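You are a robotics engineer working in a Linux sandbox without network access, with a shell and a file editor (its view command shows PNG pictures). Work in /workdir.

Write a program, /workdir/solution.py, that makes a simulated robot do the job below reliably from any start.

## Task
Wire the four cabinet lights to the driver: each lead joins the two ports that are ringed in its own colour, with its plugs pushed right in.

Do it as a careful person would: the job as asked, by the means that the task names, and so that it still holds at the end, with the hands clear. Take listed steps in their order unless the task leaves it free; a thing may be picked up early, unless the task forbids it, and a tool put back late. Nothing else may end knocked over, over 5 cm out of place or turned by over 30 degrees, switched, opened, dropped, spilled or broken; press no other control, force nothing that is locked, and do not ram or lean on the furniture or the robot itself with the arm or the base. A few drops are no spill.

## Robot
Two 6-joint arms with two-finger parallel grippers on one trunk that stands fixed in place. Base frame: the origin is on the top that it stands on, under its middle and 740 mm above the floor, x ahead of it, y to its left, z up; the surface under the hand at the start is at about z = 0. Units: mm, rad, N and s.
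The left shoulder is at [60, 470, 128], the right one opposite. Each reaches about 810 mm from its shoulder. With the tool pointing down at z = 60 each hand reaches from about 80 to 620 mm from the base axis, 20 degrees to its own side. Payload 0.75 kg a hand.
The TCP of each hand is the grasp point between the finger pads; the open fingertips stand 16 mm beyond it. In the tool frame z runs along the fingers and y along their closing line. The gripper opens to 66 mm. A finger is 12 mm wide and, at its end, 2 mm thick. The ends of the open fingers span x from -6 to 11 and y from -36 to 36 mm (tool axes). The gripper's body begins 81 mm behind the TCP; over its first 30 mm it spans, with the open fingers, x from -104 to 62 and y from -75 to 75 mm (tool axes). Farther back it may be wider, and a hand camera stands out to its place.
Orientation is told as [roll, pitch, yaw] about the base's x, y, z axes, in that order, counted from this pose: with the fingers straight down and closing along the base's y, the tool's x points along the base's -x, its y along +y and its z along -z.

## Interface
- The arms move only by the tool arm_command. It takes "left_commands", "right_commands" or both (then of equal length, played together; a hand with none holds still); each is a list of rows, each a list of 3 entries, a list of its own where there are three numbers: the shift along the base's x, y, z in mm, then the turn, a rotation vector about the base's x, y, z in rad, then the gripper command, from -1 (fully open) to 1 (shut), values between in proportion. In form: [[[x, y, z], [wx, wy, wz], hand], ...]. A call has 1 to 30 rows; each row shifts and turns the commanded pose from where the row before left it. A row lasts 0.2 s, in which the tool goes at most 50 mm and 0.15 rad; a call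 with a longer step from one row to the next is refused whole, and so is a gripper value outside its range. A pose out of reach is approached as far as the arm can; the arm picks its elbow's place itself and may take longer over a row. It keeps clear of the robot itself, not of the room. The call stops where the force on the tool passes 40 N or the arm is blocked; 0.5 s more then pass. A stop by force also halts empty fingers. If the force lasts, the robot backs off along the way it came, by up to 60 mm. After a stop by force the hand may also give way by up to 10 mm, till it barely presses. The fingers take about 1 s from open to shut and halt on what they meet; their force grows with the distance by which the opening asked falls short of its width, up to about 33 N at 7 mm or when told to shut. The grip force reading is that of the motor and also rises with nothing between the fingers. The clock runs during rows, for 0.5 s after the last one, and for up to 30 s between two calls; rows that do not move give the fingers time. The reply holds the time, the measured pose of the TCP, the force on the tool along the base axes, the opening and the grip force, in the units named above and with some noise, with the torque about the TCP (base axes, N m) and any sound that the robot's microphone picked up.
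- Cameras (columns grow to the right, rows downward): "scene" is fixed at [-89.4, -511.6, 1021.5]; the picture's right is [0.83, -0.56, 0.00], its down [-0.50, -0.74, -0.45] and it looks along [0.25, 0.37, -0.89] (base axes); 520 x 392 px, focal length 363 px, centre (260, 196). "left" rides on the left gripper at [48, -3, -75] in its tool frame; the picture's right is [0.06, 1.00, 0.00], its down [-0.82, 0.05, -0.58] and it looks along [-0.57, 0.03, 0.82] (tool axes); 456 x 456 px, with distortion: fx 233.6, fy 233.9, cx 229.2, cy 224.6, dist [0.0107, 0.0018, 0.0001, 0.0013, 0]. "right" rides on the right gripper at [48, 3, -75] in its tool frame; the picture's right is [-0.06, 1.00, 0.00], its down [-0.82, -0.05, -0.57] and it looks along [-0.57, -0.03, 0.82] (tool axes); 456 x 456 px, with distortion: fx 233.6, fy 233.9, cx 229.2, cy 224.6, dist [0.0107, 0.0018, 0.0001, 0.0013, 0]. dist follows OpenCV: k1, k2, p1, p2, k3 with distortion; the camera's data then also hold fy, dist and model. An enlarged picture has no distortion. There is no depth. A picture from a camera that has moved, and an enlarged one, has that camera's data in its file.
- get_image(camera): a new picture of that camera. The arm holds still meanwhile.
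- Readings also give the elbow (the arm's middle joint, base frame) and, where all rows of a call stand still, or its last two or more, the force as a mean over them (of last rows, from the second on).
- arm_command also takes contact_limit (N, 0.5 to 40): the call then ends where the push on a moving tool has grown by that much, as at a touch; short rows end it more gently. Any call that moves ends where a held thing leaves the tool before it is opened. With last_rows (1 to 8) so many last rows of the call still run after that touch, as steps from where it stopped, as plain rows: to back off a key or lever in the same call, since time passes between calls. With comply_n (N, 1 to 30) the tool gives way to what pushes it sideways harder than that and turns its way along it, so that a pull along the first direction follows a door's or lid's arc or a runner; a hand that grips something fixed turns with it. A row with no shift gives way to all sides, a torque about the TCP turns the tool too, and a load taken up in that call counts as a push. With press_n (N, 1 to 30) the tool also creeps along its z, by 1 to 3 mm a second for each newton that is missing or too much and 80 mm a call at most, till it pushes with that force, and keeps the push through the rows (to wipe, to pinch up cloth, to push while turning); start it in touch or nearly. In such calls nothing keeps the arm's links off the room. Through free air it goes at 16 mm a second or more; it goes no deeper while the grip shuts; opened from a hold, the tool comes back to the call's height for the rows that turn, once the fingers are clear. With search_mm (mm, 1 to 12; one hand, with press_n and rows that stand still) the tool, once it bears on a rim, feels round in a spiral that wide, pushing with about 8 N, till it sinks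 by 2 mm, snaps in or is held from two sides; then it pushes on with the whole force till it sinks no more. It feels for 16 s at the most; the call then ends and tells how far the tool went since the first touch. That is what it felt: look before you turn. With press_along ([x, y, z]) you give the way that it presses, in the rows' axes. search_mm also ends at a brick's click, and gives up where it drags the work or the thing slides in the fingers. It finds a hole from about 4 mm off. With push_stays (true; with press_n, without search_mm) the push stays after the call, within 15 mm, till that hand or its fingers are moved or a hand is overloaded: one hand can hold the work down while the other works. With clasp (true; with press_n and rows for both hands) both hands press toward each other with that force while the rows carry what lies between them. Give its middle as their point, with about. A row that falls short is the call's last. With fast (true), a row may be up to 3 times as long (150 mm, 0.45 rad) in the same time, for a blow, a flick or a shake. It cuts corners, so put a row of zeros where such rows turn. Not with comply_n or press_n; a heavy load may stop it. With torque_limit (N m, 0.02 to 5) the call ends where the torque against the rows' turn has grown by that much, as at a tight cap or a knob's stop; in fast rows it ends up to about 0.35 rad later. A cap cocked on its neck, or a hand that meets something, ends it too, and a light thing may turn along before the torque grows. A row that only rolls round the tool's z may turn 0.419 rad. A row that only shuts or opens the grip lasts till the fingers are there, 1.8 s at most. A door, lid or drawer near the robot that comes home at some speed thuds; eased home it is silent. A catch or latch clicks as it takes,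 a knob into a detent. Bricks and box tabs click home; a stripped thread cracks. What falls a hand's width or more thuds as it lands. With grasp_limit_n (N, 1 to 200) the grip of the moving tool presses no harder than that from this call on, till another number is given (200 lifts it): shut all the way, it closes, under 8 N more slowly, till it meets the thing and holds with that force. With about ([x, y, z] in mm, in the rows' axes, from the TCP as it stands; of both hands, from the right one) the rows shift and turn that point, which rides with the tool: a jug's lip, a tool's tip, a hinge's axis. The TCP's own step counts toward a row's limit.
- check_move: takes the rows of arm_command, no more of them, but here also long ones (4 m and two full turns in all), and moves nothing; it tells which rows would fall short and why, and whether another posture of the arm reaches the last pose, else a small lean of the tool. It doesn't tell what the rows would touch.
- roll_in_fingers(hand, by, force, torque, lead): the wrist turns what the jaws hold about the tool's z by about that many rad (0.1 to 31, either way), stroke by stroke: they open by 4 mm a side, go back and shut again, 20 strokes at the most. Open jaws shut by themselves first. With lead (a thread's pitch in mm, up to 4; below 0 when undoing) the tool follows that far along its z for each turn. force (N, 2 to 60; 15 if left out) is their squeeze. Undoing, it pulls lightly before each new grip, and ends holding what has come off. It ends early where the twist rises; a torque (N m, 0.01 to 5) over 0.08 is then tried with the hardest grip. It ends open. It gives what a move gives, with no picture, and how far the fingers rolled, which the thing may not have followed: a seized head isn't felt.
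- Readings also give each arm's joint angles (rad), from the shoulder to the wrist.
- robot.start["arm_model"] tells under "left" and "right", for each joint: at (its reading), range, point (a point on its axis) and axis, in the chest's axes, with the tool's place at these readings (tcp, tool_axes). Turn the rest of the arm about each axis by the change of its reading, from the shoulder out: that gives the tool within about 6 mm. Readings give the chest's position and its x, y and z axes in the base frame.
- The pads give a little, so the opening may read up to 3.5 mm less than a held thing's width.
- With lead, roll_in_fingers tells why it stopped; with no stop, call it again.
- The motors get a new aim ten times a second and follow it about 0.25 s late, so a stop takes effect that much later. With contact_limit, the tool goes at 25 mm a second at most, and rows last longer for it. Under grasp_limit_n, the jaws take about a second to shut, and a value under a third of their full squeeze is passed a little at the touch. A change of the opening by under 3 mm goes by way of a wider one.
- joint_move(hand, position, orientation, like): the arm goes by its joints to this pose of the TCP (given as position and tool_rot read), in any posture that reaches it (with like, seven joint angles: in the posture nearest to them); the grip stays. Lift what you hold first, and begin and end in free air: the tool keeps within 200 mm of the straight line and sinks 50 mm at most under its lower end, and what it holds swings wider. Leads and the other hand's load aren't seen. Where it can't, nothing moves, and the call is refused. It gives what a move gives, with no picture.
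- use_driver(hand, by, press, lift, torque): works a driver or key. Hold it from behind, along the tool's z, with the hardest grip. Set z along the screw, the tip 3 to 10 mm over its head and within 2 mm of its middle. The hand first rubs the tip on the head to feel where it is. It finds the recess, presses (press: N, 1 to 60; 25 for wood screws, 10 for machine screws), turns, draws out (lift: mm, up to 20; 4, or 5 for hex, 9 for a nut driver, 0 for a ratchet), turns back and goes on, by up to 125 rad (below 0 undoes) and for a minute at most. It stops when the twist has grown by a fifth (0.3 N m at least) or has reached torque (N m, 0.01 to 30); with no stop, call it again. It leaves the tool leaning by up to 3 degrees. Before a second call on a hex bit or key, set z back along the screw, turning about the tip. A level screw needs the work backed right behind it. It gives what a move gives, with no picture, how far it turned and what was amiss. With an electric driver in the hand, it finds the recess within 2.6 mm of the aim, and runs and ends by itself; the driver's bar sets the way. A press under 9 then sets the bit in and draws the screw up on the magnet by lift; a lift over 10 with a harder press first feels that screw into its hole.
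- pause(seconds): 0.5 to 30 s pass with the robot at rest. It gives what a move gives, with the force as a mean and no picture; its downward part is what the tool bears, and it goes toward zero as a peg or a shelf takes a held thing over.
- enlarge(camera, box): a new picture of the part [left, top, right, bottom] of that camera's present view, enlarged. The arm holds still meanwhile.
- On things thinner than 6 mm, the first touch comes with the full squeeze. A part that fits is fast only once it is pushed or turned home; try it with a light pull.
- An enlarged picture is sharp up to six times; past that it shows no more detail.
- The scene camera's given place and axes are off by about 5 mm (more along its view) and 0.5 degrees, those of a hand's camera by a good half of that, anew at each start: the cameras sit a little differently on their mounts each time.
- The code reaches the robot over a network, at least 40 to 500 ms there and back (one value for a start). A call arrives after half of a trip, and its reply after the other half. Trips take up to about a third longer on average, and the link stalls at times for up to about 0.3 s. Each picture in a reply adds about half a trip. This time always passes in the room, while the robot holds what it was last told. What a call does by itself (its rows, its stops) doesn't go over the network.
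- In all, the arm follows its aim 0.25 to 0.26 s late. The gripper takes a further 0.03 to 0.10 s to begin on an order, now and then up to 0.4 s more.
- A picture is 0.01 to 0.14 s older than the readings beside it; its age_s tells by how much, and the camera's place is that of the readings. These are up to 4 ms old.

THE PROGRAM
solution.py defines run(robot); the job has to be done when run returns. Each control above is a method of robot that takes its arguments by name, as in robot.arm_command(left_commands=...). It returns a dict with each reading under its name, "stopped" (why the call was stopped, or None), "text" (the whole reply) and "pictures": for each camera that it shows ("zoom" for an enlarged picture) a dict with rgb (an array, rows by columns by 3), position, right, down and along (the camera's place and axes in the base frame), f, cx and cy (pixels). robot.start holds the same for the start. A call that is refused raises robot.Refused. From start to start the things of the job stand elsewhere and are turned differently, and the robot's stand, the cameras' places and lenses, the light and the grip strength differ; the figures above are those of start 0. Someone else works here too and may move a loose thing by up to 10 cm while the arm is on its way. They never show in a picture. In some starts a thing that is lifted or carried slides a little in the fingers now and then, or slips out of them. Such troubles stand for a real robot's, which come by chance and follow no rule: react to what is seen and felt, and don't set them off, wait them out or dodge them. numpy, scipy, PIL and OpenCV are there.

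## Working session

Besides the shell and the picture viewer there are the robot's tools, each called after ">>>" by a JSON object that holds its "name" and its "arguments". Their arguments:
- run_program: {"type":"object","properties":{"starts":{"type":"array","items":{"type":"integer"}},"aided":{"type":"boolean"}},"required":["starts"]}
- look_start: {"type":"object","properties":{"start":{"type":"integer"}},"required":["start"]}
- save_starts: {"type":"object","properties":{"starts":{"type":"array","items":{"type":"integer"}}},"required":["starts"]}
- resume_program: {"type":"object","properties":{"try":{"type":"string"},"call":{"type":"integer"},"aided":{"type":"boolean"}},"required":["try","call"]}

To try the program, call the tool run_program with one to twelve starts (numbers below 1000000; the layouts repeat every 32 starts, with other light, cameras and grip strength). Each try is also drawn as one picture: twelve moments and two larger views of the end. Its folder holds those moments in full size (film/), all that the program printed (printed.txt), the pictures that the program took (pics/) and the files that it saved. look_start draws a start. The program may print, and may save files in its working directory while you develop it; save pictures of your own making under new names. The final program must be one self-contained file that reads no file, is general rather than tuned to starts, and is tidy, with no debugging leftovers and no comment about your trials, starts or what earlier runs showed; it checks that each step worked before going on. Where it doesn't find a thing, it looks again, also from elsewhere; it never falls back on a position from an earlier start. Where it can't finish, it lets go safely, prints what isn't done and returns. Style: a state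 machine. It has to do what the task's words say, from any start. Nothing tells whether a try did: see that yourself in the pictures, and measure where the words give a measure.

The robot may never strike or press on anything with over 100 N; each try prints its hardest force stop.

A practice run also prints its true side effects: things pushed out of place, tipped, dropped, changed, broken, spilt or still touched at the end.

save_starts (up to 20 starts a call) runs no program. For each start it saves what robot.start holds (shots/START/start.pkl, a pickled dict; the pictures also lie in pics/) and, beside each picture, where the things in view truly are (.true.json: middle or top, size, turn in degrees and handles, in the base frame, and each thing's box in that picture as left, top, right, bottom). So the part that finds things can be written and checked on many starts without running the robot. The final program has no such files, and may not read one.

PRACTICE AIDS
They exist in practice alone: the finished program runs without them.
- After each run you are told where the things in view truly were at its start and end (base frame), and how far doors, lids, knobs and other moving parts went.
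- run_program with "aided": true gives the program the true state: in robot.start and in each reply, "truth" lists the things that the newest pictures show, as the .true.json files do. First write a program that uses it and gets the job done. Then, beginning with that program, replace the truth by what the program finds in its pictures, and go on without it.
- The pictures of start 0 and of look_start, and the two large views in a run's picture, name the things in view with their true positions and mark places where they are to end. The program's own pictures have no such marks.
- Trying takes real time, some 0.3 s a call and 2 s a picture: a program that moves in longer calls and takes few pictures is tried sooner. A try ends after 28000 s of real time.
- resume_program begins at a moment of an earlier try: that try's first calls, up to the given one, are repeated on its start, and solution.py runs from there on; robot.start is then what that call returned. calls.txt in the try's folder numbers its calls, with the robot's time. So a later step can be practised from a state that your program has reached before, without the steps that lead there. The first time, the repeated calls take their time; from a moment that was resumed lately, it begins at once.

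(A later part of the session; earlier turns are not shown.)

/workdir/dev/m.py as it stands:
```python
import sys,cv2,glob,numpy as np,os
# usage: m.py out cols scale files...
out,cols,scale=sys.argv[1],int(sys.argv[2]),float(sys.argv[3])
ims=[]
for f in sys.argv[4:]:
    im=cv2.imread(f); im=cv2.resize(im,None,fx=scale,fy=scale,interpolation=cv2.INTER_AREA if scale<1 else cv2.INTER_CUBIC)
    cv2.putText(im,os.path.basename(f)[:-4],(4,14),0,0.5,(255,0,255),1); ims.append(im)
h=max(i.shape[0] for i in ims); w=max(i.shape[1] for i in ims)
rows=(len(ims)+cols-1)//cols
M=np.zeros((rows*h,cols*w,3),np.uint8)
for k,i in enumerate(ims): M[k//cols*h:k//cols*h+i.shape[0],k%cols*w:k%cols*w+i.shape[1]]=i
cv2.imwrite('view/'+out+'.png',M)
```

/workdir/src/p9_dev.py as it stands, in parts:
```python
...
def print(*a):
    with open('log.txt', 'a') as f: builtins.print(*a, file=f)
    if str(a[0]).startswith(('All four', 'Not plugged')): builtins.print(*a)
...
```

>>> {"name": "run_program", "arguments": {"starts": [321,323,325,329,332,338,339,342,344,347,349,351], "aided": false}}

```text
start 321: the program ran to its end; ended at 761 s after 627 calls; force stops 0; side effects: none; picture: runs/035_start321/film.png
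truly, at the start (base frame, mm): red light lead middle [480.0, 423.0, 3.0]; red barrel plug middle [448.0, 325.0, 7.0], turned -130.0 degrees; red barrel plug middle [490.0, 321.0, 7.0], turned -175.0 degrees; yellow light lead middle [268.0, 543.0, 3.0]; yellow barrel plug middle [241.0, 443.0, 7.0], turned -14.0 degrees; yellow barrel plug middle [283.0, 440.0, 7.0], turned -170.0 degrees; green light lead middle [383.0, -464.0, 3.0]; green barrel plug middle [325.0, -380.0, 7.0], turned -147.0 degrees; green barrel plug middle [363.0, -363.0, 7.0], turned -4.0 degrees; blue light lead middle [291.0, -441.0, 3.0]; blue barrel plug middle [262.0, -342.0, 7.0], turned 15.0 degrees; cabinet light panel middle [256.0, 0.0, 21.0], turned -81.0 degrees
truly, at the end (base frame, mm): red light lead middle [271.0, 55.0, 91.0]; red barrel plug middle [251.0, 152.0, 47.0], turned -131.0 degrees; red barrel plug middle [198.0, 16.0, 55.0], turned -111.0 degrees; yellow light lead middle [246.0, 23.0, 124.0]; yellow barrel plug middle [266.0, 52.0, 46.0], turned -114.0 degrees; green light lead middle [252.0, -35.0, 132.0]; green barrel plug middle [214.0, -83.0, 54.0], turned -100.0 degrees; green barrel plug middle [282.0, -47.0, 46.0], turned -59.0 degrees; blue light lead middle [210.0, -85.0, 70.0]; blue barrel plug middle [206.0, -33.0, 55.0], turned -79.0 degrees; blue barrel plug middle [297.0, -145.0, 46.0], turned -145.0 degrees
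Setback: a move of the left arm ended early
All four lights are wired.

start 323: the program ran to its end; ended at 885 s after 642 calls; force stops 1, the hardest at 40 N; side effects: none; picture: runs/035_start323/film.png
truly, at the start (base frame, mm): red light lead middle [432.0, 545.0, 3.0]; red barrel plug middle [383.0, 455.0, 7.0], turned -140.0 degrees; red barrel plug middle [423.0, 442.0, 7.0], turned 175.0 degrees; yellow light lead middle [283.0, 536.0, 3.0]; yellow barrel plug middle [232.0, 446.0, 7.0], turned -28.0 degrees; yellow barrel plug middle [272.0, 433.0, 7.0], turned 175.0 degrees; green light lead middle [276.0, -445.0, 4.0]; green barrel plug middle [323.0, -354.0, 7.0], turned 153.0 degrees; green barrel plug middle [356.0, -379.0, 6.0], turned 139.0 degrees; blue light lead middle [283.0, -451.0, 4.0]; blue barrel plug middle [235.0, -354.0, 7.0], turned 14.0 degrees; blue barrel plug middle [282.0, -353.0, 7.0], turned 46.0 degrees; cabinet light panel middle [280.0, 15.0, 21.0], turned -94.0 degrees
truly, at the end (base frame, mm): red light lead middle [308.0, 69.0, 79.0]; red barrel plug middle [314.0, 168.0, 46.0], turned -180.0 degrees; red barrel plug middle [231.0, 49.0, 54.0], turned -89.0 degrees; yellow light lead middle [299.0, 77.0, 60.0]; yellow barrel plug middle [235.0, 99.0, 54.0], turned -162.0 degrees; yellow barrel plug middle [306.0, 68.0, 46.0], turned -130.0 degrees; green light lead middle [272.0, 0.0, 120.0]; green barrel plug middle [223.0, -51.0, 54.0], turned -47.0 degrees; green barrel plug middle [297.0, -31.0, 46.0], turned -78.0 degrees; blue light lead middle [288.0, -42.0, 57.0]; blue barrel plug middle [289.0, -131.0, 46.0], turned -42.0 degrees; blue barrel plug middle [227.0, -1.0, 54.0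], turned -70.0 degrees; cabinet light panel middle [283.0, 20.0, 21.0], turned -95.0 degrees
While pushing: a move of the right arm ended early
All four lights are wired.

start 325: the program ran to its end; ended at 877 s after 589 calls; force stops 0; side effects: none; picture: runs/035_start325/film.png
truly, at the start (base frame, mm): red light lead middle [306.0, 544.0, 4.0]; red barrel plug middle [336.0, 446.0, 7.0], turned 18.0 degrees; red barrel plug middle [372.0, 466.0, 6.0], turned 26.0 degrees; yellow light lead middle [308.0, 553.0, 5.0]; yellow barrel plug middle [247.0, 468.0, 6.0], turned 152.0 degrees; yellow barrel plug middle [279.0, 457.0, 7.0], turned 140.0 degrees; green light lead middle [356.0, -485.0, 3.0]; green barrel plug middle [328.0, -386.0, 7.0], turned -166.0 degrees; green barrel plug middle [370.0, -383.0, 7.0], turned -23.0 degrees; blue light lead middle [276.0, -512.0, 3.0]; cabinet light panel middle [262.0, 16.0, 21.0], turned -94.0 degrees
truly, at the end (base frame, mm): red light lead middle [280.0, 84.0, 69.0]; red barrel plug middle [281.0, 171.0, 46.0], turned -151.0 degrees; red barrel plug middle [201.0, 50.0, 54.0], turned -105.0 degrees; yellow light lead middle [224.0, 69.0, 69.0]; yellow barrel plug middle [276.0, 71.0, 46.0], turned -136.0 degrees; yellow barrel plug middle [203.0, 101.0, 55.0], turned 129.0 degrees; green light lead middle [281.0, -35.0, 65.0]; green barrel plug middle [196.0, -50.0, 55.0], turned -112.0 degrees; green barrel plug middle [270.0, -28.0, 47.0], turned -62.0 degrees; blue light lead middle [241.0, -55.0, 69.0]; blue barrel plug middle [264.0, -129.0, 47.0], turned 7.0 degrees; blue barrel plug middle [198.0, 1.0, 54.0], turned -79.0 degrees; cabinet light panel middle [254.0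, 23.0, 21.0], turned -93.0 degrees
Setback: the yellow plug isn't where it was
Setback: the yellow plug didn't go in
All four lights are wired.

start 329: the program ran to its end; ended at 696 s after 577 calls; force stops 0; side effects: none; picture: runs/035_start329/film.png
truly, at the start (base frame, mm): red light lead middle [424.0, 558.0, 3.0]; red barrel plug middle [377.0, 466.0, 7.0], turned -139.0 degrees; red barrel plug middle [418.0, 455.0, 7.0], turned 177.0 degrees; yellow light lead middle [266.0, 566.0, 3.0]; green light lead middle [412.0, -502.0, 3.0]; green barrel plug middle [357.0, -415.0, 7.0], turned -149.0 degrees; green barrel plug middle [396.0, -400.0, 7.0], turned -6.0 degrees; blue light lead middle [240.0, -471.0, 3.0]; blue barrel plug middle [231.0, -368.0, 7.0], turned -51.0 degrees; blue barrel plug middle [273.0, -373.0, 7.0], turned -19.0 degrees; cabinet light panel middle [266.0, 76.0, 21.0], turned -105.0 degrees
truly, at the end (base frame, mm): red light lead middle [280.0, 159.0, 63.0]; red barrel plug middle [220.0, 114.0, 54.0], turned -132.0 degrees; red barrel plug middle [324.0, 215.0, 46.0], turned -78.0 degrees; yellow light lead middle [298.0, 129.0, 60.0]; yellow barrel plug middle [234.0, 162.0, 55.0], turned -165.0 degrees; yellow barrel plug middle [297.0, 119.0, 46.0], turned -136.0 degrees; green light lead middle [275.0, 12.0, 70.0]; green barrel plug middle [271.0, 22.0, 46.0], turned -62.0 degrees; green barrel plug middle [194.0, 17.0, 54.0], turned -158.0 degrees; blue light lead middle [271.0, 23.0, 99.0]; blue barrel plug middle [244.0, -75.0, 47.0], turned -38.0 degrees; blue barrel plug middle [207.0, 65.0, 55.0], turned -83.0 degrees; cabinet light panel middle [266.0, 75.0, 21.0], turned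 -105.0 degrees
All four lights are wired.

start 332: the program ran to its end; ended at 819 s after 654 calls; force stops 0; side effects: none; picture: runs/035_start332/film.png
truly, at the start (base frame, mm): red light lead middle [316.0, 590.0, 3.0]; red barrel plug middle [336.0, 489.0, 7.0], turned -101.0 degrees; red barrel plug middle [375.0, 505.0, 7.0], turned -145.0 degrees; yellow light lead middle [232.0, 539.0, 3.0]; yellow barrel plug middle [223.0, 436.0, 7.0], turned -4.0 degrees; yellow barrel plug middle [265.0, 441.0, 7.0], turned -161.0 degrees; green light lead middle [325.0, -448.0, 4.0]; green barrel plug middle [337.0, -348.0, 6.0], turned -17.0 degrees; green barrel plug middle [377.0, -356.0, 6.0], turned -20.0 degrees; blue light lead middle [253.0, -468.0, 4.0]; blue barrel plug middle [234.0, -361.0, 6.0], turned 176.0 degrees; blue barrel plug middle [276.0, -374.0, 6.0], turned -175.0 degrees; cabinet light panel middle [258.0, -9.0, 21.0], turned -90.0 degrees
truly, at the end (base frame, mm): red light lead middle [285.0, 68.0, 68.0]; red barrel plug middle [277.0, 141.0, 46.0], turned -117.0 degrees; red barrel plug middle [204.0, 16.0, 54.0], turned -80.0 degrees; yellow light lead middle [284.0, 31.0, 67.0]; yellow barrel plug middle [204.0, 66.0, 54.0], turned -45.0 degrees; yellow barrel plug middle [277.0, 41.0, 46.0], turned -121.0 degrees; green light lead middle [233.0, -71.0, 65.0]; green barrel plug middle [205.0, -84.0, 54.0], turned 171.0 degrees; green barrel plug middle [277.0, -59.0, 47.0], turned 128.0 degrees; blue light lead middle [278.0, -60.0, 78.0]; blue barrel plug middle [278.0, -159.0, 46.0], turned -16.0 degrees; blue barrel plug middle [204.0, -34.0, 54.0], turned -73.0 degrees
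All four lights are wired.

start 338: the program ran to its end; ended at 1231 s after 898 calls; force stops 0; side effects: none; picture: runs/035_start338/film.png
truly, at the start (base frame, mm): red light lead middle [444.0, 557.0, 3.0]; red barrel plug middle [411.0, 460.0, 7.0], turned -131.0 degrees; red barrel plug middle [453.0, 455.0, 7.0], turned -175.0 degrees; yellow light lead middle [334.0, 546.0, 3.0]; yellow barrel plug middle [367.0, 448.0, 7.0], turned -160.0 degrees; green light lead middle [486.0, -555.0, 3.0]; green barrel plug middle [446.0, -460.0, 7.0], turned -158.0 degrees; green barrel plug middle [488.0, -452.0, 7.0], turned -24.0 degrees; blue light lead middle [366.0, -504.0, 3.0]; blue barrel plug middle [361.0, -402.0, 7.0], turned -53.0 degrees; blue barrel plug middle [403.0, -408.0, 7.0], turned -22.0 degrees; cabinet light panel middle [356.0, 45.0, 21.0], turned -84.0 degrees
truly, at the end (base frame, mm): red light lead middle [288.0, 120.0, 66.0]; red barrel plug middle [355.0, 195.0, 46.0], turned 83.0 degrees; red barrel plug middle [297.0, 63.0, 54.0], turned -118.0 degrees; yellow light lead middle [310.0, 100.0, 72.0]; yellow barrel plug middle [367.0, 95.0, 46.0], turned -153.0 degrees; yellow barrel plug middle [292.0, 112.0, 54.0], turned 120.0 degrees; green light lead middle [392.0, -12.0, 67.0]; green barrel plug middle [308.0, -37.0, 54.0], turned -97.0 degrees; green barrel plug middle [377.0, -4.0, 46.0], turned -61.0 degrees; blue light lead middle [363.0, -45.0, 63.0]; blue barrel plug middle [302.0, 13.0, 55.0], turned -97.0 degrees; blue barrel plug middle [389.0, -104.0, 46.0], turned -116.0 degrees; folded green work t-shirt middle [291.0, 768.0, 29.0], turned -89.0 degrees; cabinet light panel middle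 [353.0, 44.0, 21.0], turned -84.0 degrees; folded green work t-shirt middle [298.0, 771.0, 9.0], turned -91.0 degrees
Setback: the yellow plug didn't go in
Setback: the yellow plug didn't go in
Setback: the yellow plug didn't go in
Setback: the yellow port can't be made out
All four lights are wired.

start 339: the program ran to its end; ended at 938 s after 673 calls; force stops 0; side effects: none; picture: runs/035_start339/film.png
truly, at the start (base frame, mm): red light lead middle [461.0, 572.0, 3.0]; red barrel plug middle [393.0, 495.0, 7.0], turned -153.0 degrees; red barrel plug middle [429.0, 474.0, 7.0], turned 162.0 degrees; yellow light lead middle [312.0, 539.0, 3.0]; yellow barrel plug middle [282.0, 441.0, 7.0], turned -16.0 degrees; yellow barrel plug middle [324.0, 437.0, 7.0], turned -172.0 degrees; green light lead middle [371.0, -502.0, 3.0]; green barrel plug middle [359.0, -400.0, 7.0], turned -7.0 degrees; blue light lead middle [277.0, -466.0, 3.0]; blue barrel plug middle [240.0, -370.0, 7.0], turned -29.0 degrees; blue barrel plug middle [281.0, -364.0, 7.0], turned -4.0 degrees; cabinet light panel middle [298.0, 35.0, 21.0], turned -77.0 degrees
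truly, at the end (base frame, mm): red light lead middle [309.0, 89.0, 91.0]; red barrel plug middle [282.0, 185.0, 46.0], turned -134.0 degrees; red barrel plug middle [240.0, 47.0, 54.0], turned -114.0 degrees; yellow light lead middle [277.0, 91.0, 64.0]; yellow barrel plug middle [305.0, 88.0, 46.0], turned -123.0 degrees; yellow barrel plug middle [228.0, 96.0, 54.0], turned -170.0 degrees; green light lead middle [330.0, 7.0, 87.0]; green barrel plug middle [262.0, -50.0, 54.0], turned -91.0 degrees; green barrel plug middle [327.0, -10.0, 47.0], turned -48.0 degrees; blue light lead middle [334.0, -15.0, 84.0]; blue barrel plug middle [350.0, -107.0, 46.0], turned -15.0 degrees; blue barrel plug middle [251.0, -2.0, 54.0], turned -84.0 degrees; cabinet light panel middle [298.0, 35.0, 21.0], turned -77.0 degrees
Setback: the blue plug didn't go in
All four lights are wired.

start 342: the program ran to its end; ended at 817 s after 689 calls; force stops 0; side effects: none; picture: runs/035_start342/film.png
truly, at the start (base frame, mm): red light lead middle [479.0, 513.0, 3.0]; red barrel plug middle [438.0, 419.0, 7.0], turned -136.0 degrees; red barrel plug middle [479.0, 410.0, 7.0], turned 180.0 degrees; yellow light lead middle [385.0, 494.0, 3.0]; yellow barrel plug middle [337.0, 403.0, 7.0], turned -27.0 degrees; yellow barrel plug middle [377.0, 391.0, 7.0], turned 176.0 degrees; green light lead middle [445.0, -551.0, 3.0]; green barrel plug middle [381.0, -470.0, 7.0], turned -143.0 degrees; green barrel plug middle [419.0, -451.0, 7.0], turned -1.0 degrees; blue light lead middle [247.0, -527.0, 3.0]; blue barrel plug middle [288.0, -433.0, 7.0], turned -79.0 degrees; blue barrel plug middle [323.0, -457.0, 7.0], turned -48.0 degrees;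 cabinet light panel middle [305.0, -21.0, 21.0], turned -91.0 degrees
truly, at the end (base frame, mm): red light lead middle [319.0, 31.0, 69.0]; red barrel plug middle [326.0, 127.0, 46.0], turned -177.0 degrees; red barrel plug middle [250.0, 4.0, 54.0], turned -93.0 degrees; yellow light lead middle [337.0, 46.0, 67.0]; yellow barrel plug middle [251.0, 54.0, 54.0], turned -32.0 degrees; yellow barrel plug middle [324.0, 28.0, 46.0], turned -122.0 degrees; green light lead middle [323.0, -109.0, 60.0]; green barrel plug middle [321.0, -72.0, 47.0], turned -135.0 degrees; green barrel plug middle [248.0, -96.0, 54.0], turned 28.0 degrees; blue light lead middle [289.0, -104.0, 64.0]; blue barrel plug middle [320.0, -172.0, 46.0], turned 32.0 degrees; blue barrel plug middle [249.0, -46.0, 54.0], turned -136.0 degrees; folded green work t-shirt middle [241.0, 768.0, 29.0], turned -89.0 degrees; cabinet light panel middle [304.0, -22.0, 21.0], turned -91.0 degrees; folded green work t-shirt middle [248.0, 771.0, 9.0], turned -91.0 degrees
Setback: the blue plug didn't go in
Setback: the green plug didn't go in
All four lights are wired.

start 344: the program ran to its end; ended at 738 s after 607 calls; force stops 0; side effects: none; picture: runs/035_start344/film.png
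truly, at the start (base frame, mm): red light lead middle [353.0, 563.0, 3.0]; red barrel plug middle [386.0, 466.0, 7.0], turned -93.0 degrees; red barrel plug middle [422.0, 487.0, 7.0], turned -138.0 degrees; yellow light lead middle [248.0, 582.0, 3.0]; yellow barrel plug middle [235.0, 479.0, 7.0], turned -6.0 degrees; yellow barrel plug middle [277.0, 482.0, 7.0], turned -163.0 degrees; green light lead middle [391.0, -495.0, 3.0]; green barrel plug middle [321.0, -419.0, 7.0], turned -139.0 degrees; blue light lead middle [261.0, -492.0, 3.0]; blue barrel plug middle [239.0, -391.0, 7.0], turned -44.0 degrees; blue barrel plug middle [281.0, -391.0, 7.0], turned -12.0 degrees; cabinet light panel middle [271.0, 75.0, 21.0], turned -87.0 degrees
truly, at the end (base frame, mm): red light lead middle [266.0, 157.0, 72.0]; red barrel plug middle [216.0, 99.0, 54.0], turned -89.0 degrees; red barrel plug middle [283.0, 229.0, 47.0], turned -82.0 degrees; yellow light lead middle [301.0, 147.0, 73.0]; yellow barrel plug middle [214.0, 150.0, 55.0], turned -28.0 degrees; yellow barrel plug middle [288.0, 128.0, 46.0], turned -114.0 degrees; green light lead middle [269.0, 54.0, 123.0]; green barrel plug middle [222.0, 0.0, 54.0], turned -65.0 degrees; green barrel plug middle [293.0, 28.0, 46.0], turned -52.0 degrees; blue light lead middle [222.0, -7.0, 68.0]; blue barrel plug middle [298.0, -72.0, 46.0], turned 79.0 degrees; blue barrel plug middle [219.0, 50.0, 55.0], turned -48.0 degrees; cabinet light panel middle [272.0, 77.0, 21.0], turned -87.0 degrees
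All four lights are wired.

start 347: the program ran to its end; ended at 760 s after 567 calls; force stops 0; side effects: none; picture: runs/035_start347/film.png
truly, at the start (base frame, mm): red light lead middle [501.0, 419.0, 3.0]; red barrel plug middle [484.0, 318.0, 7.0], turned 170.0 degrees; yellow light lead middle [345.0, 533.0, 3.0]; yellow barrel plug middle [325.0, 432.0, 7.0], turned 170.0 degrees; green light lead middle [379.0, -492.0, 3.0]; green barrel plug middle [358.0, -392.0, 7.0], turned -170.0 degrees; green barrel plug middle [400.0, -392.0, 7.0], turned -26.0 degrees; blue light lead middle [295.0, -460.0, 3.0]; blue barrel plug middle [256.0, -365.0, 7.0], turned -28.0 degrees; blue barrel plug middle [297.0, -357.0, 7.0], turned -2.0 degrees; cabinet light panel middle [267.0, 43.0, 21.0], turned -104.0 degrees
truly, at the end (base frame, mm): red light lead middle [281.0, 121.0, 70.0]; red barrel plug middle [221.0, 79.0, 55.0], turned -95.0 degrees; red barrel plug middle [321.0, 184.0, 46.0], turned -102.0 degrees; yellow light lead middle [312.0, 86.0, 77.0]; yellow barrel plug middle [233.0, 128.0, 54.0], turned -79.0 degrees; yellow barrel plug middle [297.0, 87.0, 46.0], turned -128.0 degrees; green light lead middle [248.0, 27.0, 121.0]; green barrel plug middle [197.0, -17.0, 54.0], turned -87.0 degrees; green barrel plug middle [274.0, -11.0, 46.0], turned -64.0 degrees; blue light lead middle [275.0, -14.0, 82.0]; blue barrel plug middle [250.0, -108.0, 47.0], turned -38.0 degrees; blue barrel plug middle [209.0, 31.0, 55.0], turned -87.0 degrees; cabinet light panel middle [267.0, 42.0, 21.0], turned -104.0 degrees
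All four lights are wired.

start 349: the program ran to its end; ended at 846 s after 602 calls; force stops 1, the hardest at 40 N; side effects: none; picture: runs/035_start349/film.png
truly, at the start (base frame, mm): red light lead middle [324.0, 564.0, 3.0]; red barrel plug middle [315.0, 461.0, 7.0], turned -119.0 degrees; red barrel plug middle [357.0, 466.0, 7.0], turned -161.0 degrees; yellow light lead middle [251.0, 609.0, 3.0]; yellow barrel plug middle [239.0, 508.0, 7.0], turned -3.0 degrees; yellow barrel plug middle [281.0, 512.0, 7.0], turned -165.0 degrees; green light lead middle [330.0, -454.0, 3.0]; green barrel plug middle [360.0, -353.0, 7.0], turned 164.0 degrees; green barrel plug middle [395.0, -377.0, 7.0], turned -33.0 degrees; blue light lead middle [287.0, -466.0, 4.0]; blue barrel plug middle [259.0, -370.0, 6.0], turned -175.0 degrees; blue barrel plug middle [299.0, -362.0, 6.0], turned -179.0 degrees; cabinet light panel middle [302.0, 56.0, 21.0], turned -76.0 degrees
truly, at the end (base frame, mm): red light lead middle [274.0, 137.0, 63.0]; red barrel plug middle [244.0, 67.0, 54.0], turned -102.0 degrees; red barrel plug middle [284.0, 206.0, 46.0], turned -84.0 degrees; yellow light lead middle [318.0, 114.0, 66.0]; yellow barrel plug middle [232.0, 115.0, 54.0], turned -32.0 degrees; green light lead middle [348.0, 12.0, 67.0]; green barrel plug middle [269.0, -30.0, 54.0], turned -92.0 degrees; green barrel plug middle [334.0, 13.0, 46.0], turned -55.0 degrees; blue light lead middle [319.0, -19.0, 61.0]; blue barrel plug middle [257.0, 18.0, 55.0], turned -82.0 degrees; blue barrel plug middle [359.0, -85.0, 46.0], turned 163.0 degrees; cabinet light panel middle [303.0, 56.0, 21.0], turned -76.0 degrees
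While pushing: a move of the right arm ended early
All four lights are wired.

start 351: the program ran to its end; ended at 948 s after 771 calls; force stops 0; side effects: none; picture: runs/035_start351/film.png
truly, at the start (base frame, mm): red light lead middle [396.0, 551.0, 3.0]; red barrel plug middle [392.0, 448.0, 7.0], turned -155.0 degrees; red barrel plug middle [433.0, 455.0, 7.0], turned -164.0 degrees; yellow light lead middle [326.0, 528.0, 3.0]; yellow barrel plug middle [303.0, 426.0, 7.0], turned -9.0 degrees; yellow barrel plug middle [344.0, 429.0, 7.0], turned -175.0 degrees; green light lead middle [428.0, -559.0, 3.0]; green barrel plug middle [387.0, -464.0, 7.0], turned -157.0 degrees; green barrel plug middle [428.0, -456.0, 7.0], turned -39.0 degrees; blue light lead middle [287.0, -507.0, 3.0]; blue barrel plug middle [274.0, -405.0, 7.0], turned -48.0 degrees; blue barrel plug middle [316.0, -409.0, 7.0], turned -17.0 degrees; cabinet light panel middle [335.0, -52.0, 21.0], turned -74.0 degrees
truly, at the end (base frame, mm): red light lead middle [295.0, 20.0, 62.0]; red barrel plug middle [277.0, -43.0, 54.0], turned -112.0 degrees; red barrel plug middle [312.0, 98.0, 47.0], turned -119.0 degrees; yellow light lead middle [350.0, -2.0, 67.0]; yellow barrel plug middle [340.0, 1.0, 47.0], turned -119.0 degrees; green light lead middle [385.0, -121.0, 59.0]; green barrel plug middle [305.0, -139.0, 54.0], turned -126.0 degrees; green barrel plug middle [368.0, -95.0, 46.0], turned -71.0 degrees; blue light lead middle [356.0, -132.0, 61.0]; blue barrel plug middle [397.0, -191.0, 46.0], turned -7.0 degrees; blue barrel plug middle [291.0, -91.0, 55.0], turned -90.0 degrees; cabinet light panel middle [336.0, -52.0, 21.0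], turned -74.0 degrees; folded green work t-shirt middle [242.0, 768.0, 29.0], turned -89.0 degrees
Setback: the green plug didn't go in
All four lights are wired.
```

View /workdir/runs/035_start321/film.png

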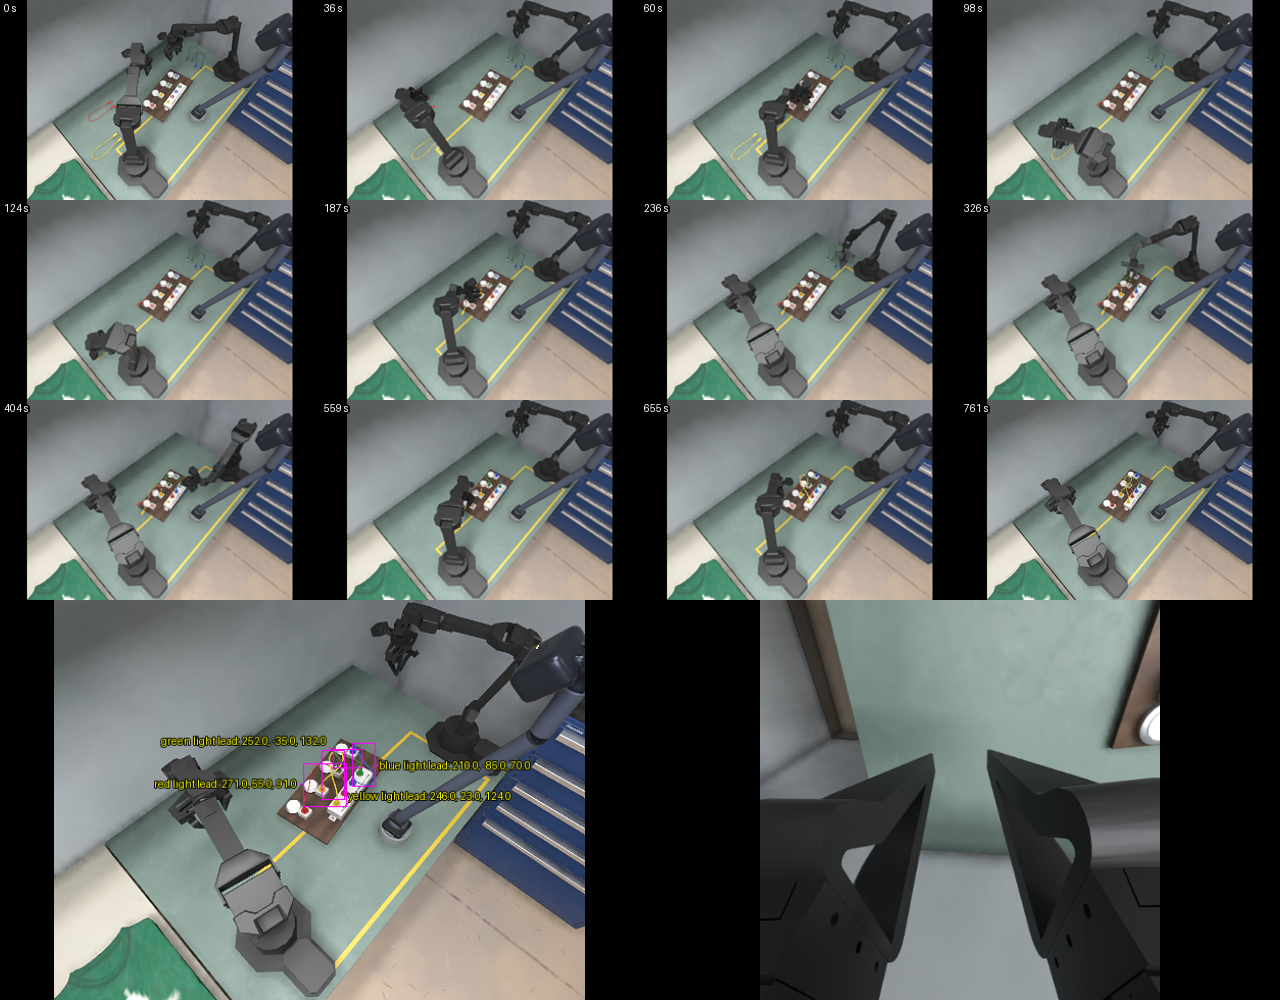

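View /workdir/runs/035_start349/film.png

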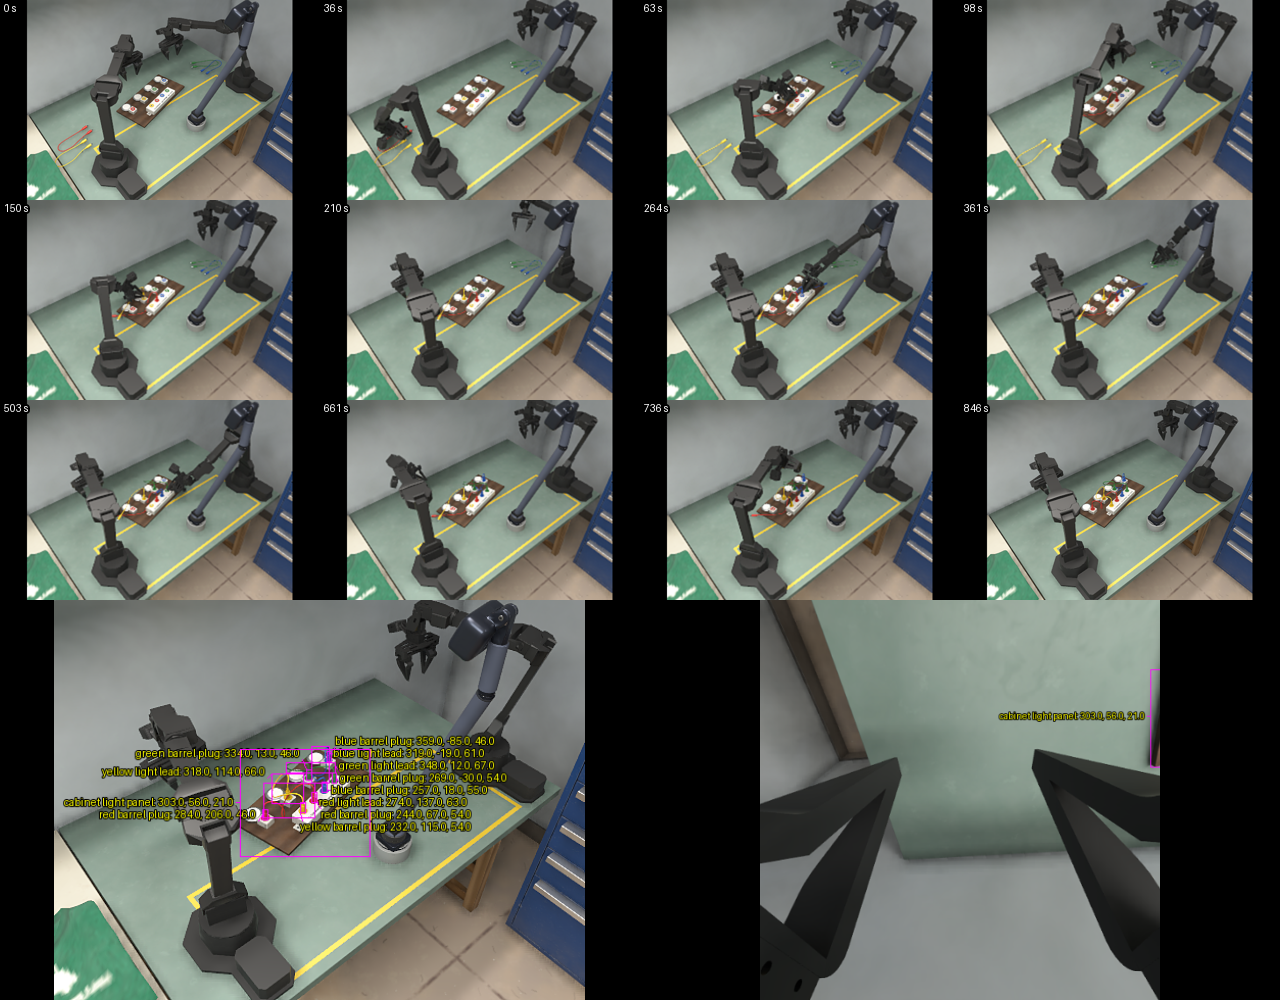

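View /workdir/runs/035_start351/film.png

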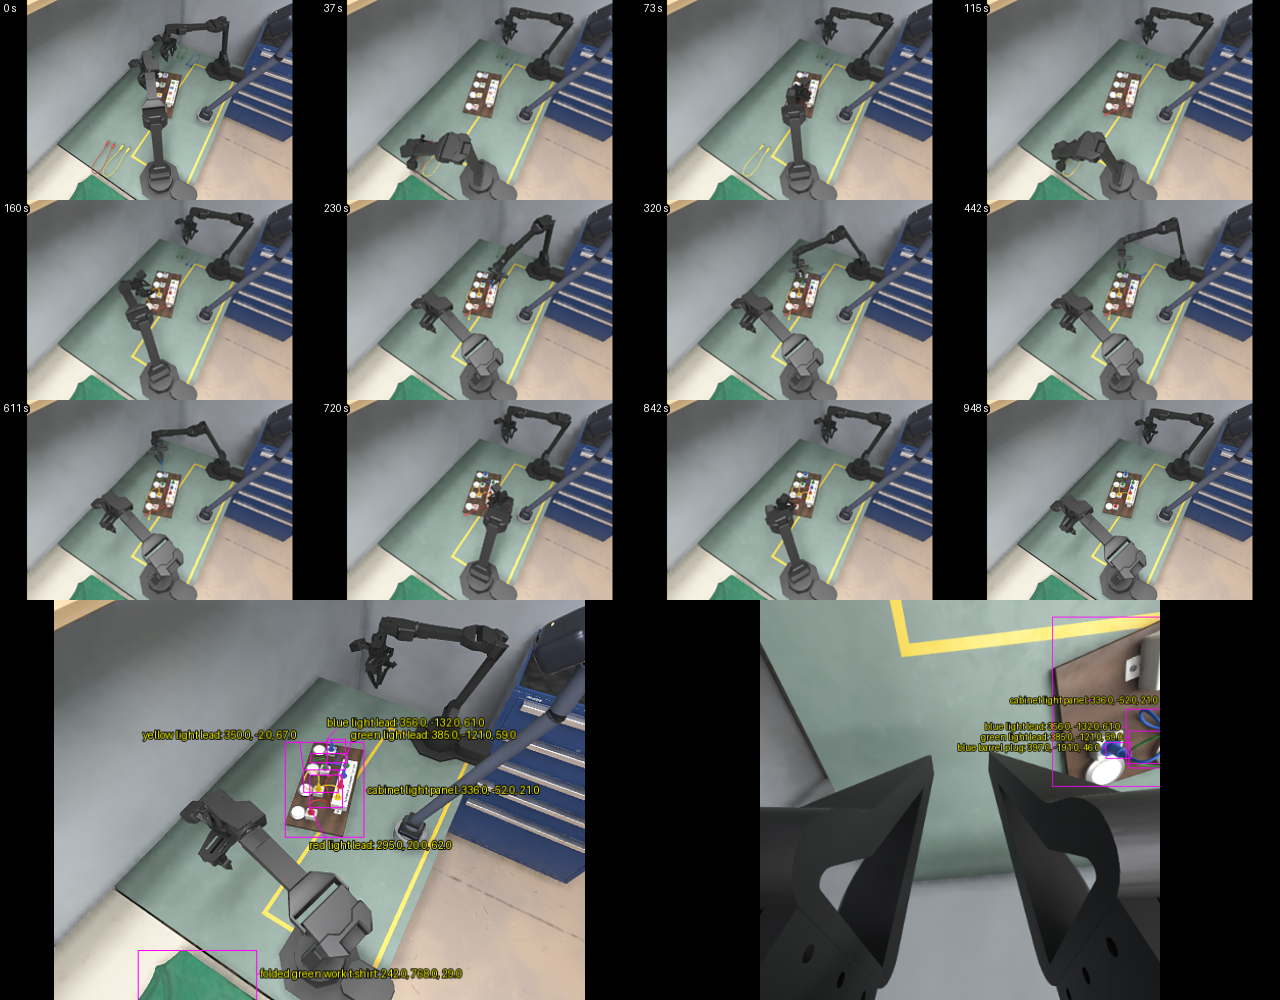

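```bash
cd /workdir && ls runs/035_start321 runs/035_start321/film && ls runs/035_start321/pics | tail -12 && cat dev/tp.py
```

```text
runs/035_start321:
calls.txt
film
film.png
pics
printed.txt
solution.py

runs/035_start321/film:
00_0s.png
01_36s.png
02_60s.png
03_98s.png
04_124s.png
05_187s.png
06_236s.png
07_326s.png
08_404s.png
09_559s.png
10_655s.png
11_761s.png
661_zoom.json
661_zoom.png
662_zoom.json
662_zoom.png
665_left.json
665_left.png
666_zoom.json
666_zoom.png
672_right.json
672_right.png
673_zoom.json
673_zoom.png
import sys; sys.path.insert(0,'/workdir/dev')
from lib import *
run,cols,scale=sys.argv[1:4]; fs=[]
for r in sys.argv[4:]:
    a,b=map(float,r.split('-')); fs+=[f for t,f in timed(run) if a<=t<=b]
os.system('python3 /workdir/dev/m.py a %s %s %s'%(cols,scale,' '.join(fs)))
```

```bash
cd /workdir && cat dev/m.py && cat dev/lib.py | head -60 && tail -30 runs/035_start321/calls.txt | cut -c1-160 && grep -n "def inspect" -A60 solution.py | head -120
```

```text
import sys,cv2,glob,numpy as np,os
# usage: m.py out cols scale files...
out,cols,scale=sys.argv[1],int(sys.argv[2]),float(sys.argv[3])
ims=[]
for f in sys.argv[4:]:
    im=cv2.imread(f); im=cv2.resize(im,None,fx=scale,fy=scale,interpolation=cv2.INTER_AREA if scale<1 else cv2.INTER_CUBIC)
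    cv2.putText(im,os.path.basename(f)[:-4],(4,14),0,0.5,(255,0,255),1); ims.append(im)
h=max(i.shape[0] for i in ims); w=max(i.shape[1] for i in ims)
rows=(len(ims)+cols-1)//cols
M=np.zeros((rows*h,cols*w,3),np.uint8)
for k,i in enumerate(ims): M[k//cols*h:k//cols*h+i.shape[0],k%cols*w:k%cols*w+i.shape[1]]=i
cv2.imwrite('view/'+out+'.png',M)
import sys,glob,json,pickle,time,os
exec("".join(open(f).read() for f in sorted(glob.glob("/workdir/src/p[0-8]*.py"))),globals())
np.set_printoptions(precision=2,suppress=True,linewidth=200)
def loadpic(f):
    c=json.load(open(f.replace('.png','.json'))); c['rgb']=cv2.imread(f)[...,::-1].copy(); return c
def loadview(f): return View(loadpic(f))
def canvas(v,k=2): return cv2.resize(np.clip(v.rgb,0,255).astype(np.uint8),None,fx=k,fy=k,interpolation=cv2.INTER_CUBIC)
def dots(im,px,col=(255,0,255),k=2,r=1):
    for p in np.asarray(px).reshape(-1,2): cv2.circle(im,(int((p[0]+.5)*k*16-8),int((p[1]+.5)*k*16-8)),r*16,col,-1,cv2.LINE_AA,4)
def mont(ims,cols,path='view/a.png',scale=1):
    h=max(i.shape[0] for i in ims); w=max(i.shape[1] for i in ims); rows=(len(ims)+cols-1)//cols
    M=np.zeros((rows*h,cols*w,3),np.uint8)
    for k,i in enumerate(ims): M[k//cols*h:k//cols*h+i.shape[0],k%cols*w:k%cols*w+i.shape[1]]=i
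    if scale!=1: M=cv2.resize(M,None,fx=scale,fy=scale,interpolation=cv2.INTER_AREA)
    cv2.imwrite('/workdir/'+path,M[...,::-1])
class Fake:
    def __init__(s,start): s.start=start
def fake_arm(side,view,start=0,shift=np.zeros(3)):
    """arm whose tool pose is derived from a view's camera pose"""
    d=pickle.load(open(f'/workdir/shots/{start%32}/start.pkl','rb')); a=Arm(Fake(d),side); v0=View(d['pictures'][side])
    Rct=a.axes.T@v0.axes; c=a.axes.T@(v0.pos-a.pos)
    a.axes=view.axes@Rct.T; a.pos=view.pos-a.axes@c; view.pos=view.pos+a.axes@shift; return a
def pics(run): 
    R=sorted(glob.glob(f'/workdir/runs/{run}*'))[-1]; return [None]+sorted(glob.glob(R+'/pics/*.png'),key=lambda f:int(os.path.basename(f).split('_')[0]))[3:]
def arm_for(run,side,err=(0,0,0)):
    s=int(sorted(glob.glob(f'/workdir/runs/{run}*'))[-1].split('start')[1]); d=pickle.load(open(f'/workdir/shots/{s%32}/start.pkl','rb'))
    a=Arm(Fake(d),side,[]); a.mount_errors=[np.array(err,float)]; return a
def timed(run):
    R=sorted(glob.glob(f'/workdir/runs/{run}*'))[-1]
    T=[float(l.split()[1]) for l in open(R+'/calls.txt') if l.split()[-1] in('get_image','enlarge')]
    return list(zip(T,pics(run)[1:]))
598 728.8 s enlarge
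599 729.0 s enlarge
600 729.2 s check_move
601 732.2 s arm_command
602 732.3 s get_image
603 732.5 s enlarge
604 732.7 s enlarge
605 732.9 s enlarge
606 733.1 s enlarge
607 733.4 s check_move
608 735.0 s arm_command
609 735.1 s get_image
610 735.3 s enlarge
611 735.5 s enlarge
612 735.9 s check_move
613 740.5 s arm_command
614 740.6 s get_image
615 740.7 s enlarge
616 741.0 s check_move
617 746.2 s arm_command
618 747.1 s arm_command
619 747.3 s check_move
620 752.3 s arm_command
621 752.4 s get_image
622 752.5 s enlarge
623 754.9 s arm_command
624 755.0 s check_move
625 759.6 s arm_command
626 759.7 s check_move
627 760.9 s arm_command
1722:    def inspect(self):
1723-        """Look at every plug once more: a tug on its cable may have raised it since it snapped in."""
1724-        self.gaps = {}
1725-        for arm in (self.arm, self.other_arm()):
1726-            if len(self.gaps) < len(PORTS):
1727-                if arm is not self.arm:
1728-                    self.change_to(arm)
1729-                for side in (-1, 1):
1730-                    self.view_from_side([i for i in sorted(self.room.seated) if PORTS[i, 0] * side > 0])
1731-        return self.survey if len(self.room.seated - self.proud()) < len(PORTS) else self.finish
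1732-
1733-    def revisit(self):
1734-        """Bring the open fingers to a plug that stands too high in its port."""
1735-        self.index = min(self.proud())
1736-        self.colour = self.colours[self.index]
1737-        if self.arm is not self.owner(self.colour):
1738-            self.change_to(self.owner(self.colour))
1739-            return self.survey
1740-        self.port = Port(self.room.panel.port(self.index), UP, 0.0)
1741-        for self.azimuth in self.azimuths(USUAL_GRIP):
1742-            home = plugging_pose(USUAL_GRIP, self.port, self.azimuth, -PIN_LENGTH)
1743-            self.arm.set_gap(PICK_GAP, 1)
1744-            if self.go(drawn_back((home[0] + UP * 30, home[1]), RETREAT), (160, 190, 220), [home]):
1745-                self.tried_azimuths.append(self.azimuth)
1746-                return self.regrip
1747-        raise Trouble("the %s port is out of reach" % self.colour)
1748-
1749-    def regrip(self):
1750-        """Take hold of a plug that stands too high in its port, and push it again. If pushing
1751-        hasn't helped twice, a cable may be caught under it: pull it out and plug it in anew."""
1752-        arm = self.arm
1753-        for back, radius in ((RETREAT, 30), (22, 12), (0, 6), (0, 6)):
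1754-            self.port = self.examine(self.index, self.port, radius) or self.port
1755-            if not self.port.quality:
1756-                raise Trouble("the %s port can't be made out" % self.colour)
1757-            if self.index not in self.room.seated:
1758-                return self.recover
1759-            arm.nudge(drawn_back(plugging_pose(USUAL_GRIP, self.port, self.azimuth, 4 - PIN_LENGTH), back))
1760-        self.held = USUAL_GRIP
1761-        arm.set_gap(0.0, 6)
1762-        self.check_grip()
1763-        self.sounds.clear()
1764-        self.pushes[self.index] += 1
1765-        if self.pushes[self.index] % 3 == 0:
1766-            self.room.seated.discard(self.index)
1767-            return self.recover
1768-        self.push_home(arm.pose)
1769-        return self.release
1770-
1771-    def recover(self):
1772-        """Get clear after a setback, and take up the work from what is there now."""
1773-        arm = self.arm
1774-        if self.held and arm.holds_plug and self.index not in self.room.seated:
1775-            arm.mend_posture()
1776-            self.rise(max(105 - arm.pos[2], 0))
1777-            if self.misses % 3 == 0 or self.held.axis[0] < 0 or not self.measure_grip():
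1778-                return self.lay_down
1779-            return self.carry if self.port and self.port.quality else self.survey
1780-        if self.held:
1781-            self.last_seen[self.colour], self.held = arm.pos * [1, 1, 0], None
1782-        if arm.gap < PICK_GAP - 7:
```

```bash
cd /workdir && python3 dev/tp.py 035_start321 5 0.6 715-761 && cp view/a.png view/b1.png && python3 dev/tp.py 035_start349 5 0.6 800-846 && cp view/a.png view/b2.png && python3 dev/tp.py 035_start351 5 0.6 900-948 && cp view/a.png view/b3.png && python3 -c "
import cv2
for f in ('b1','b2','b3'): print(cv2.imread('view/%s.png'%f).shape)"
```

```text
(1370, 1370, 3)
(1096, 1370, 3)
(1644, 1370, 3)
```

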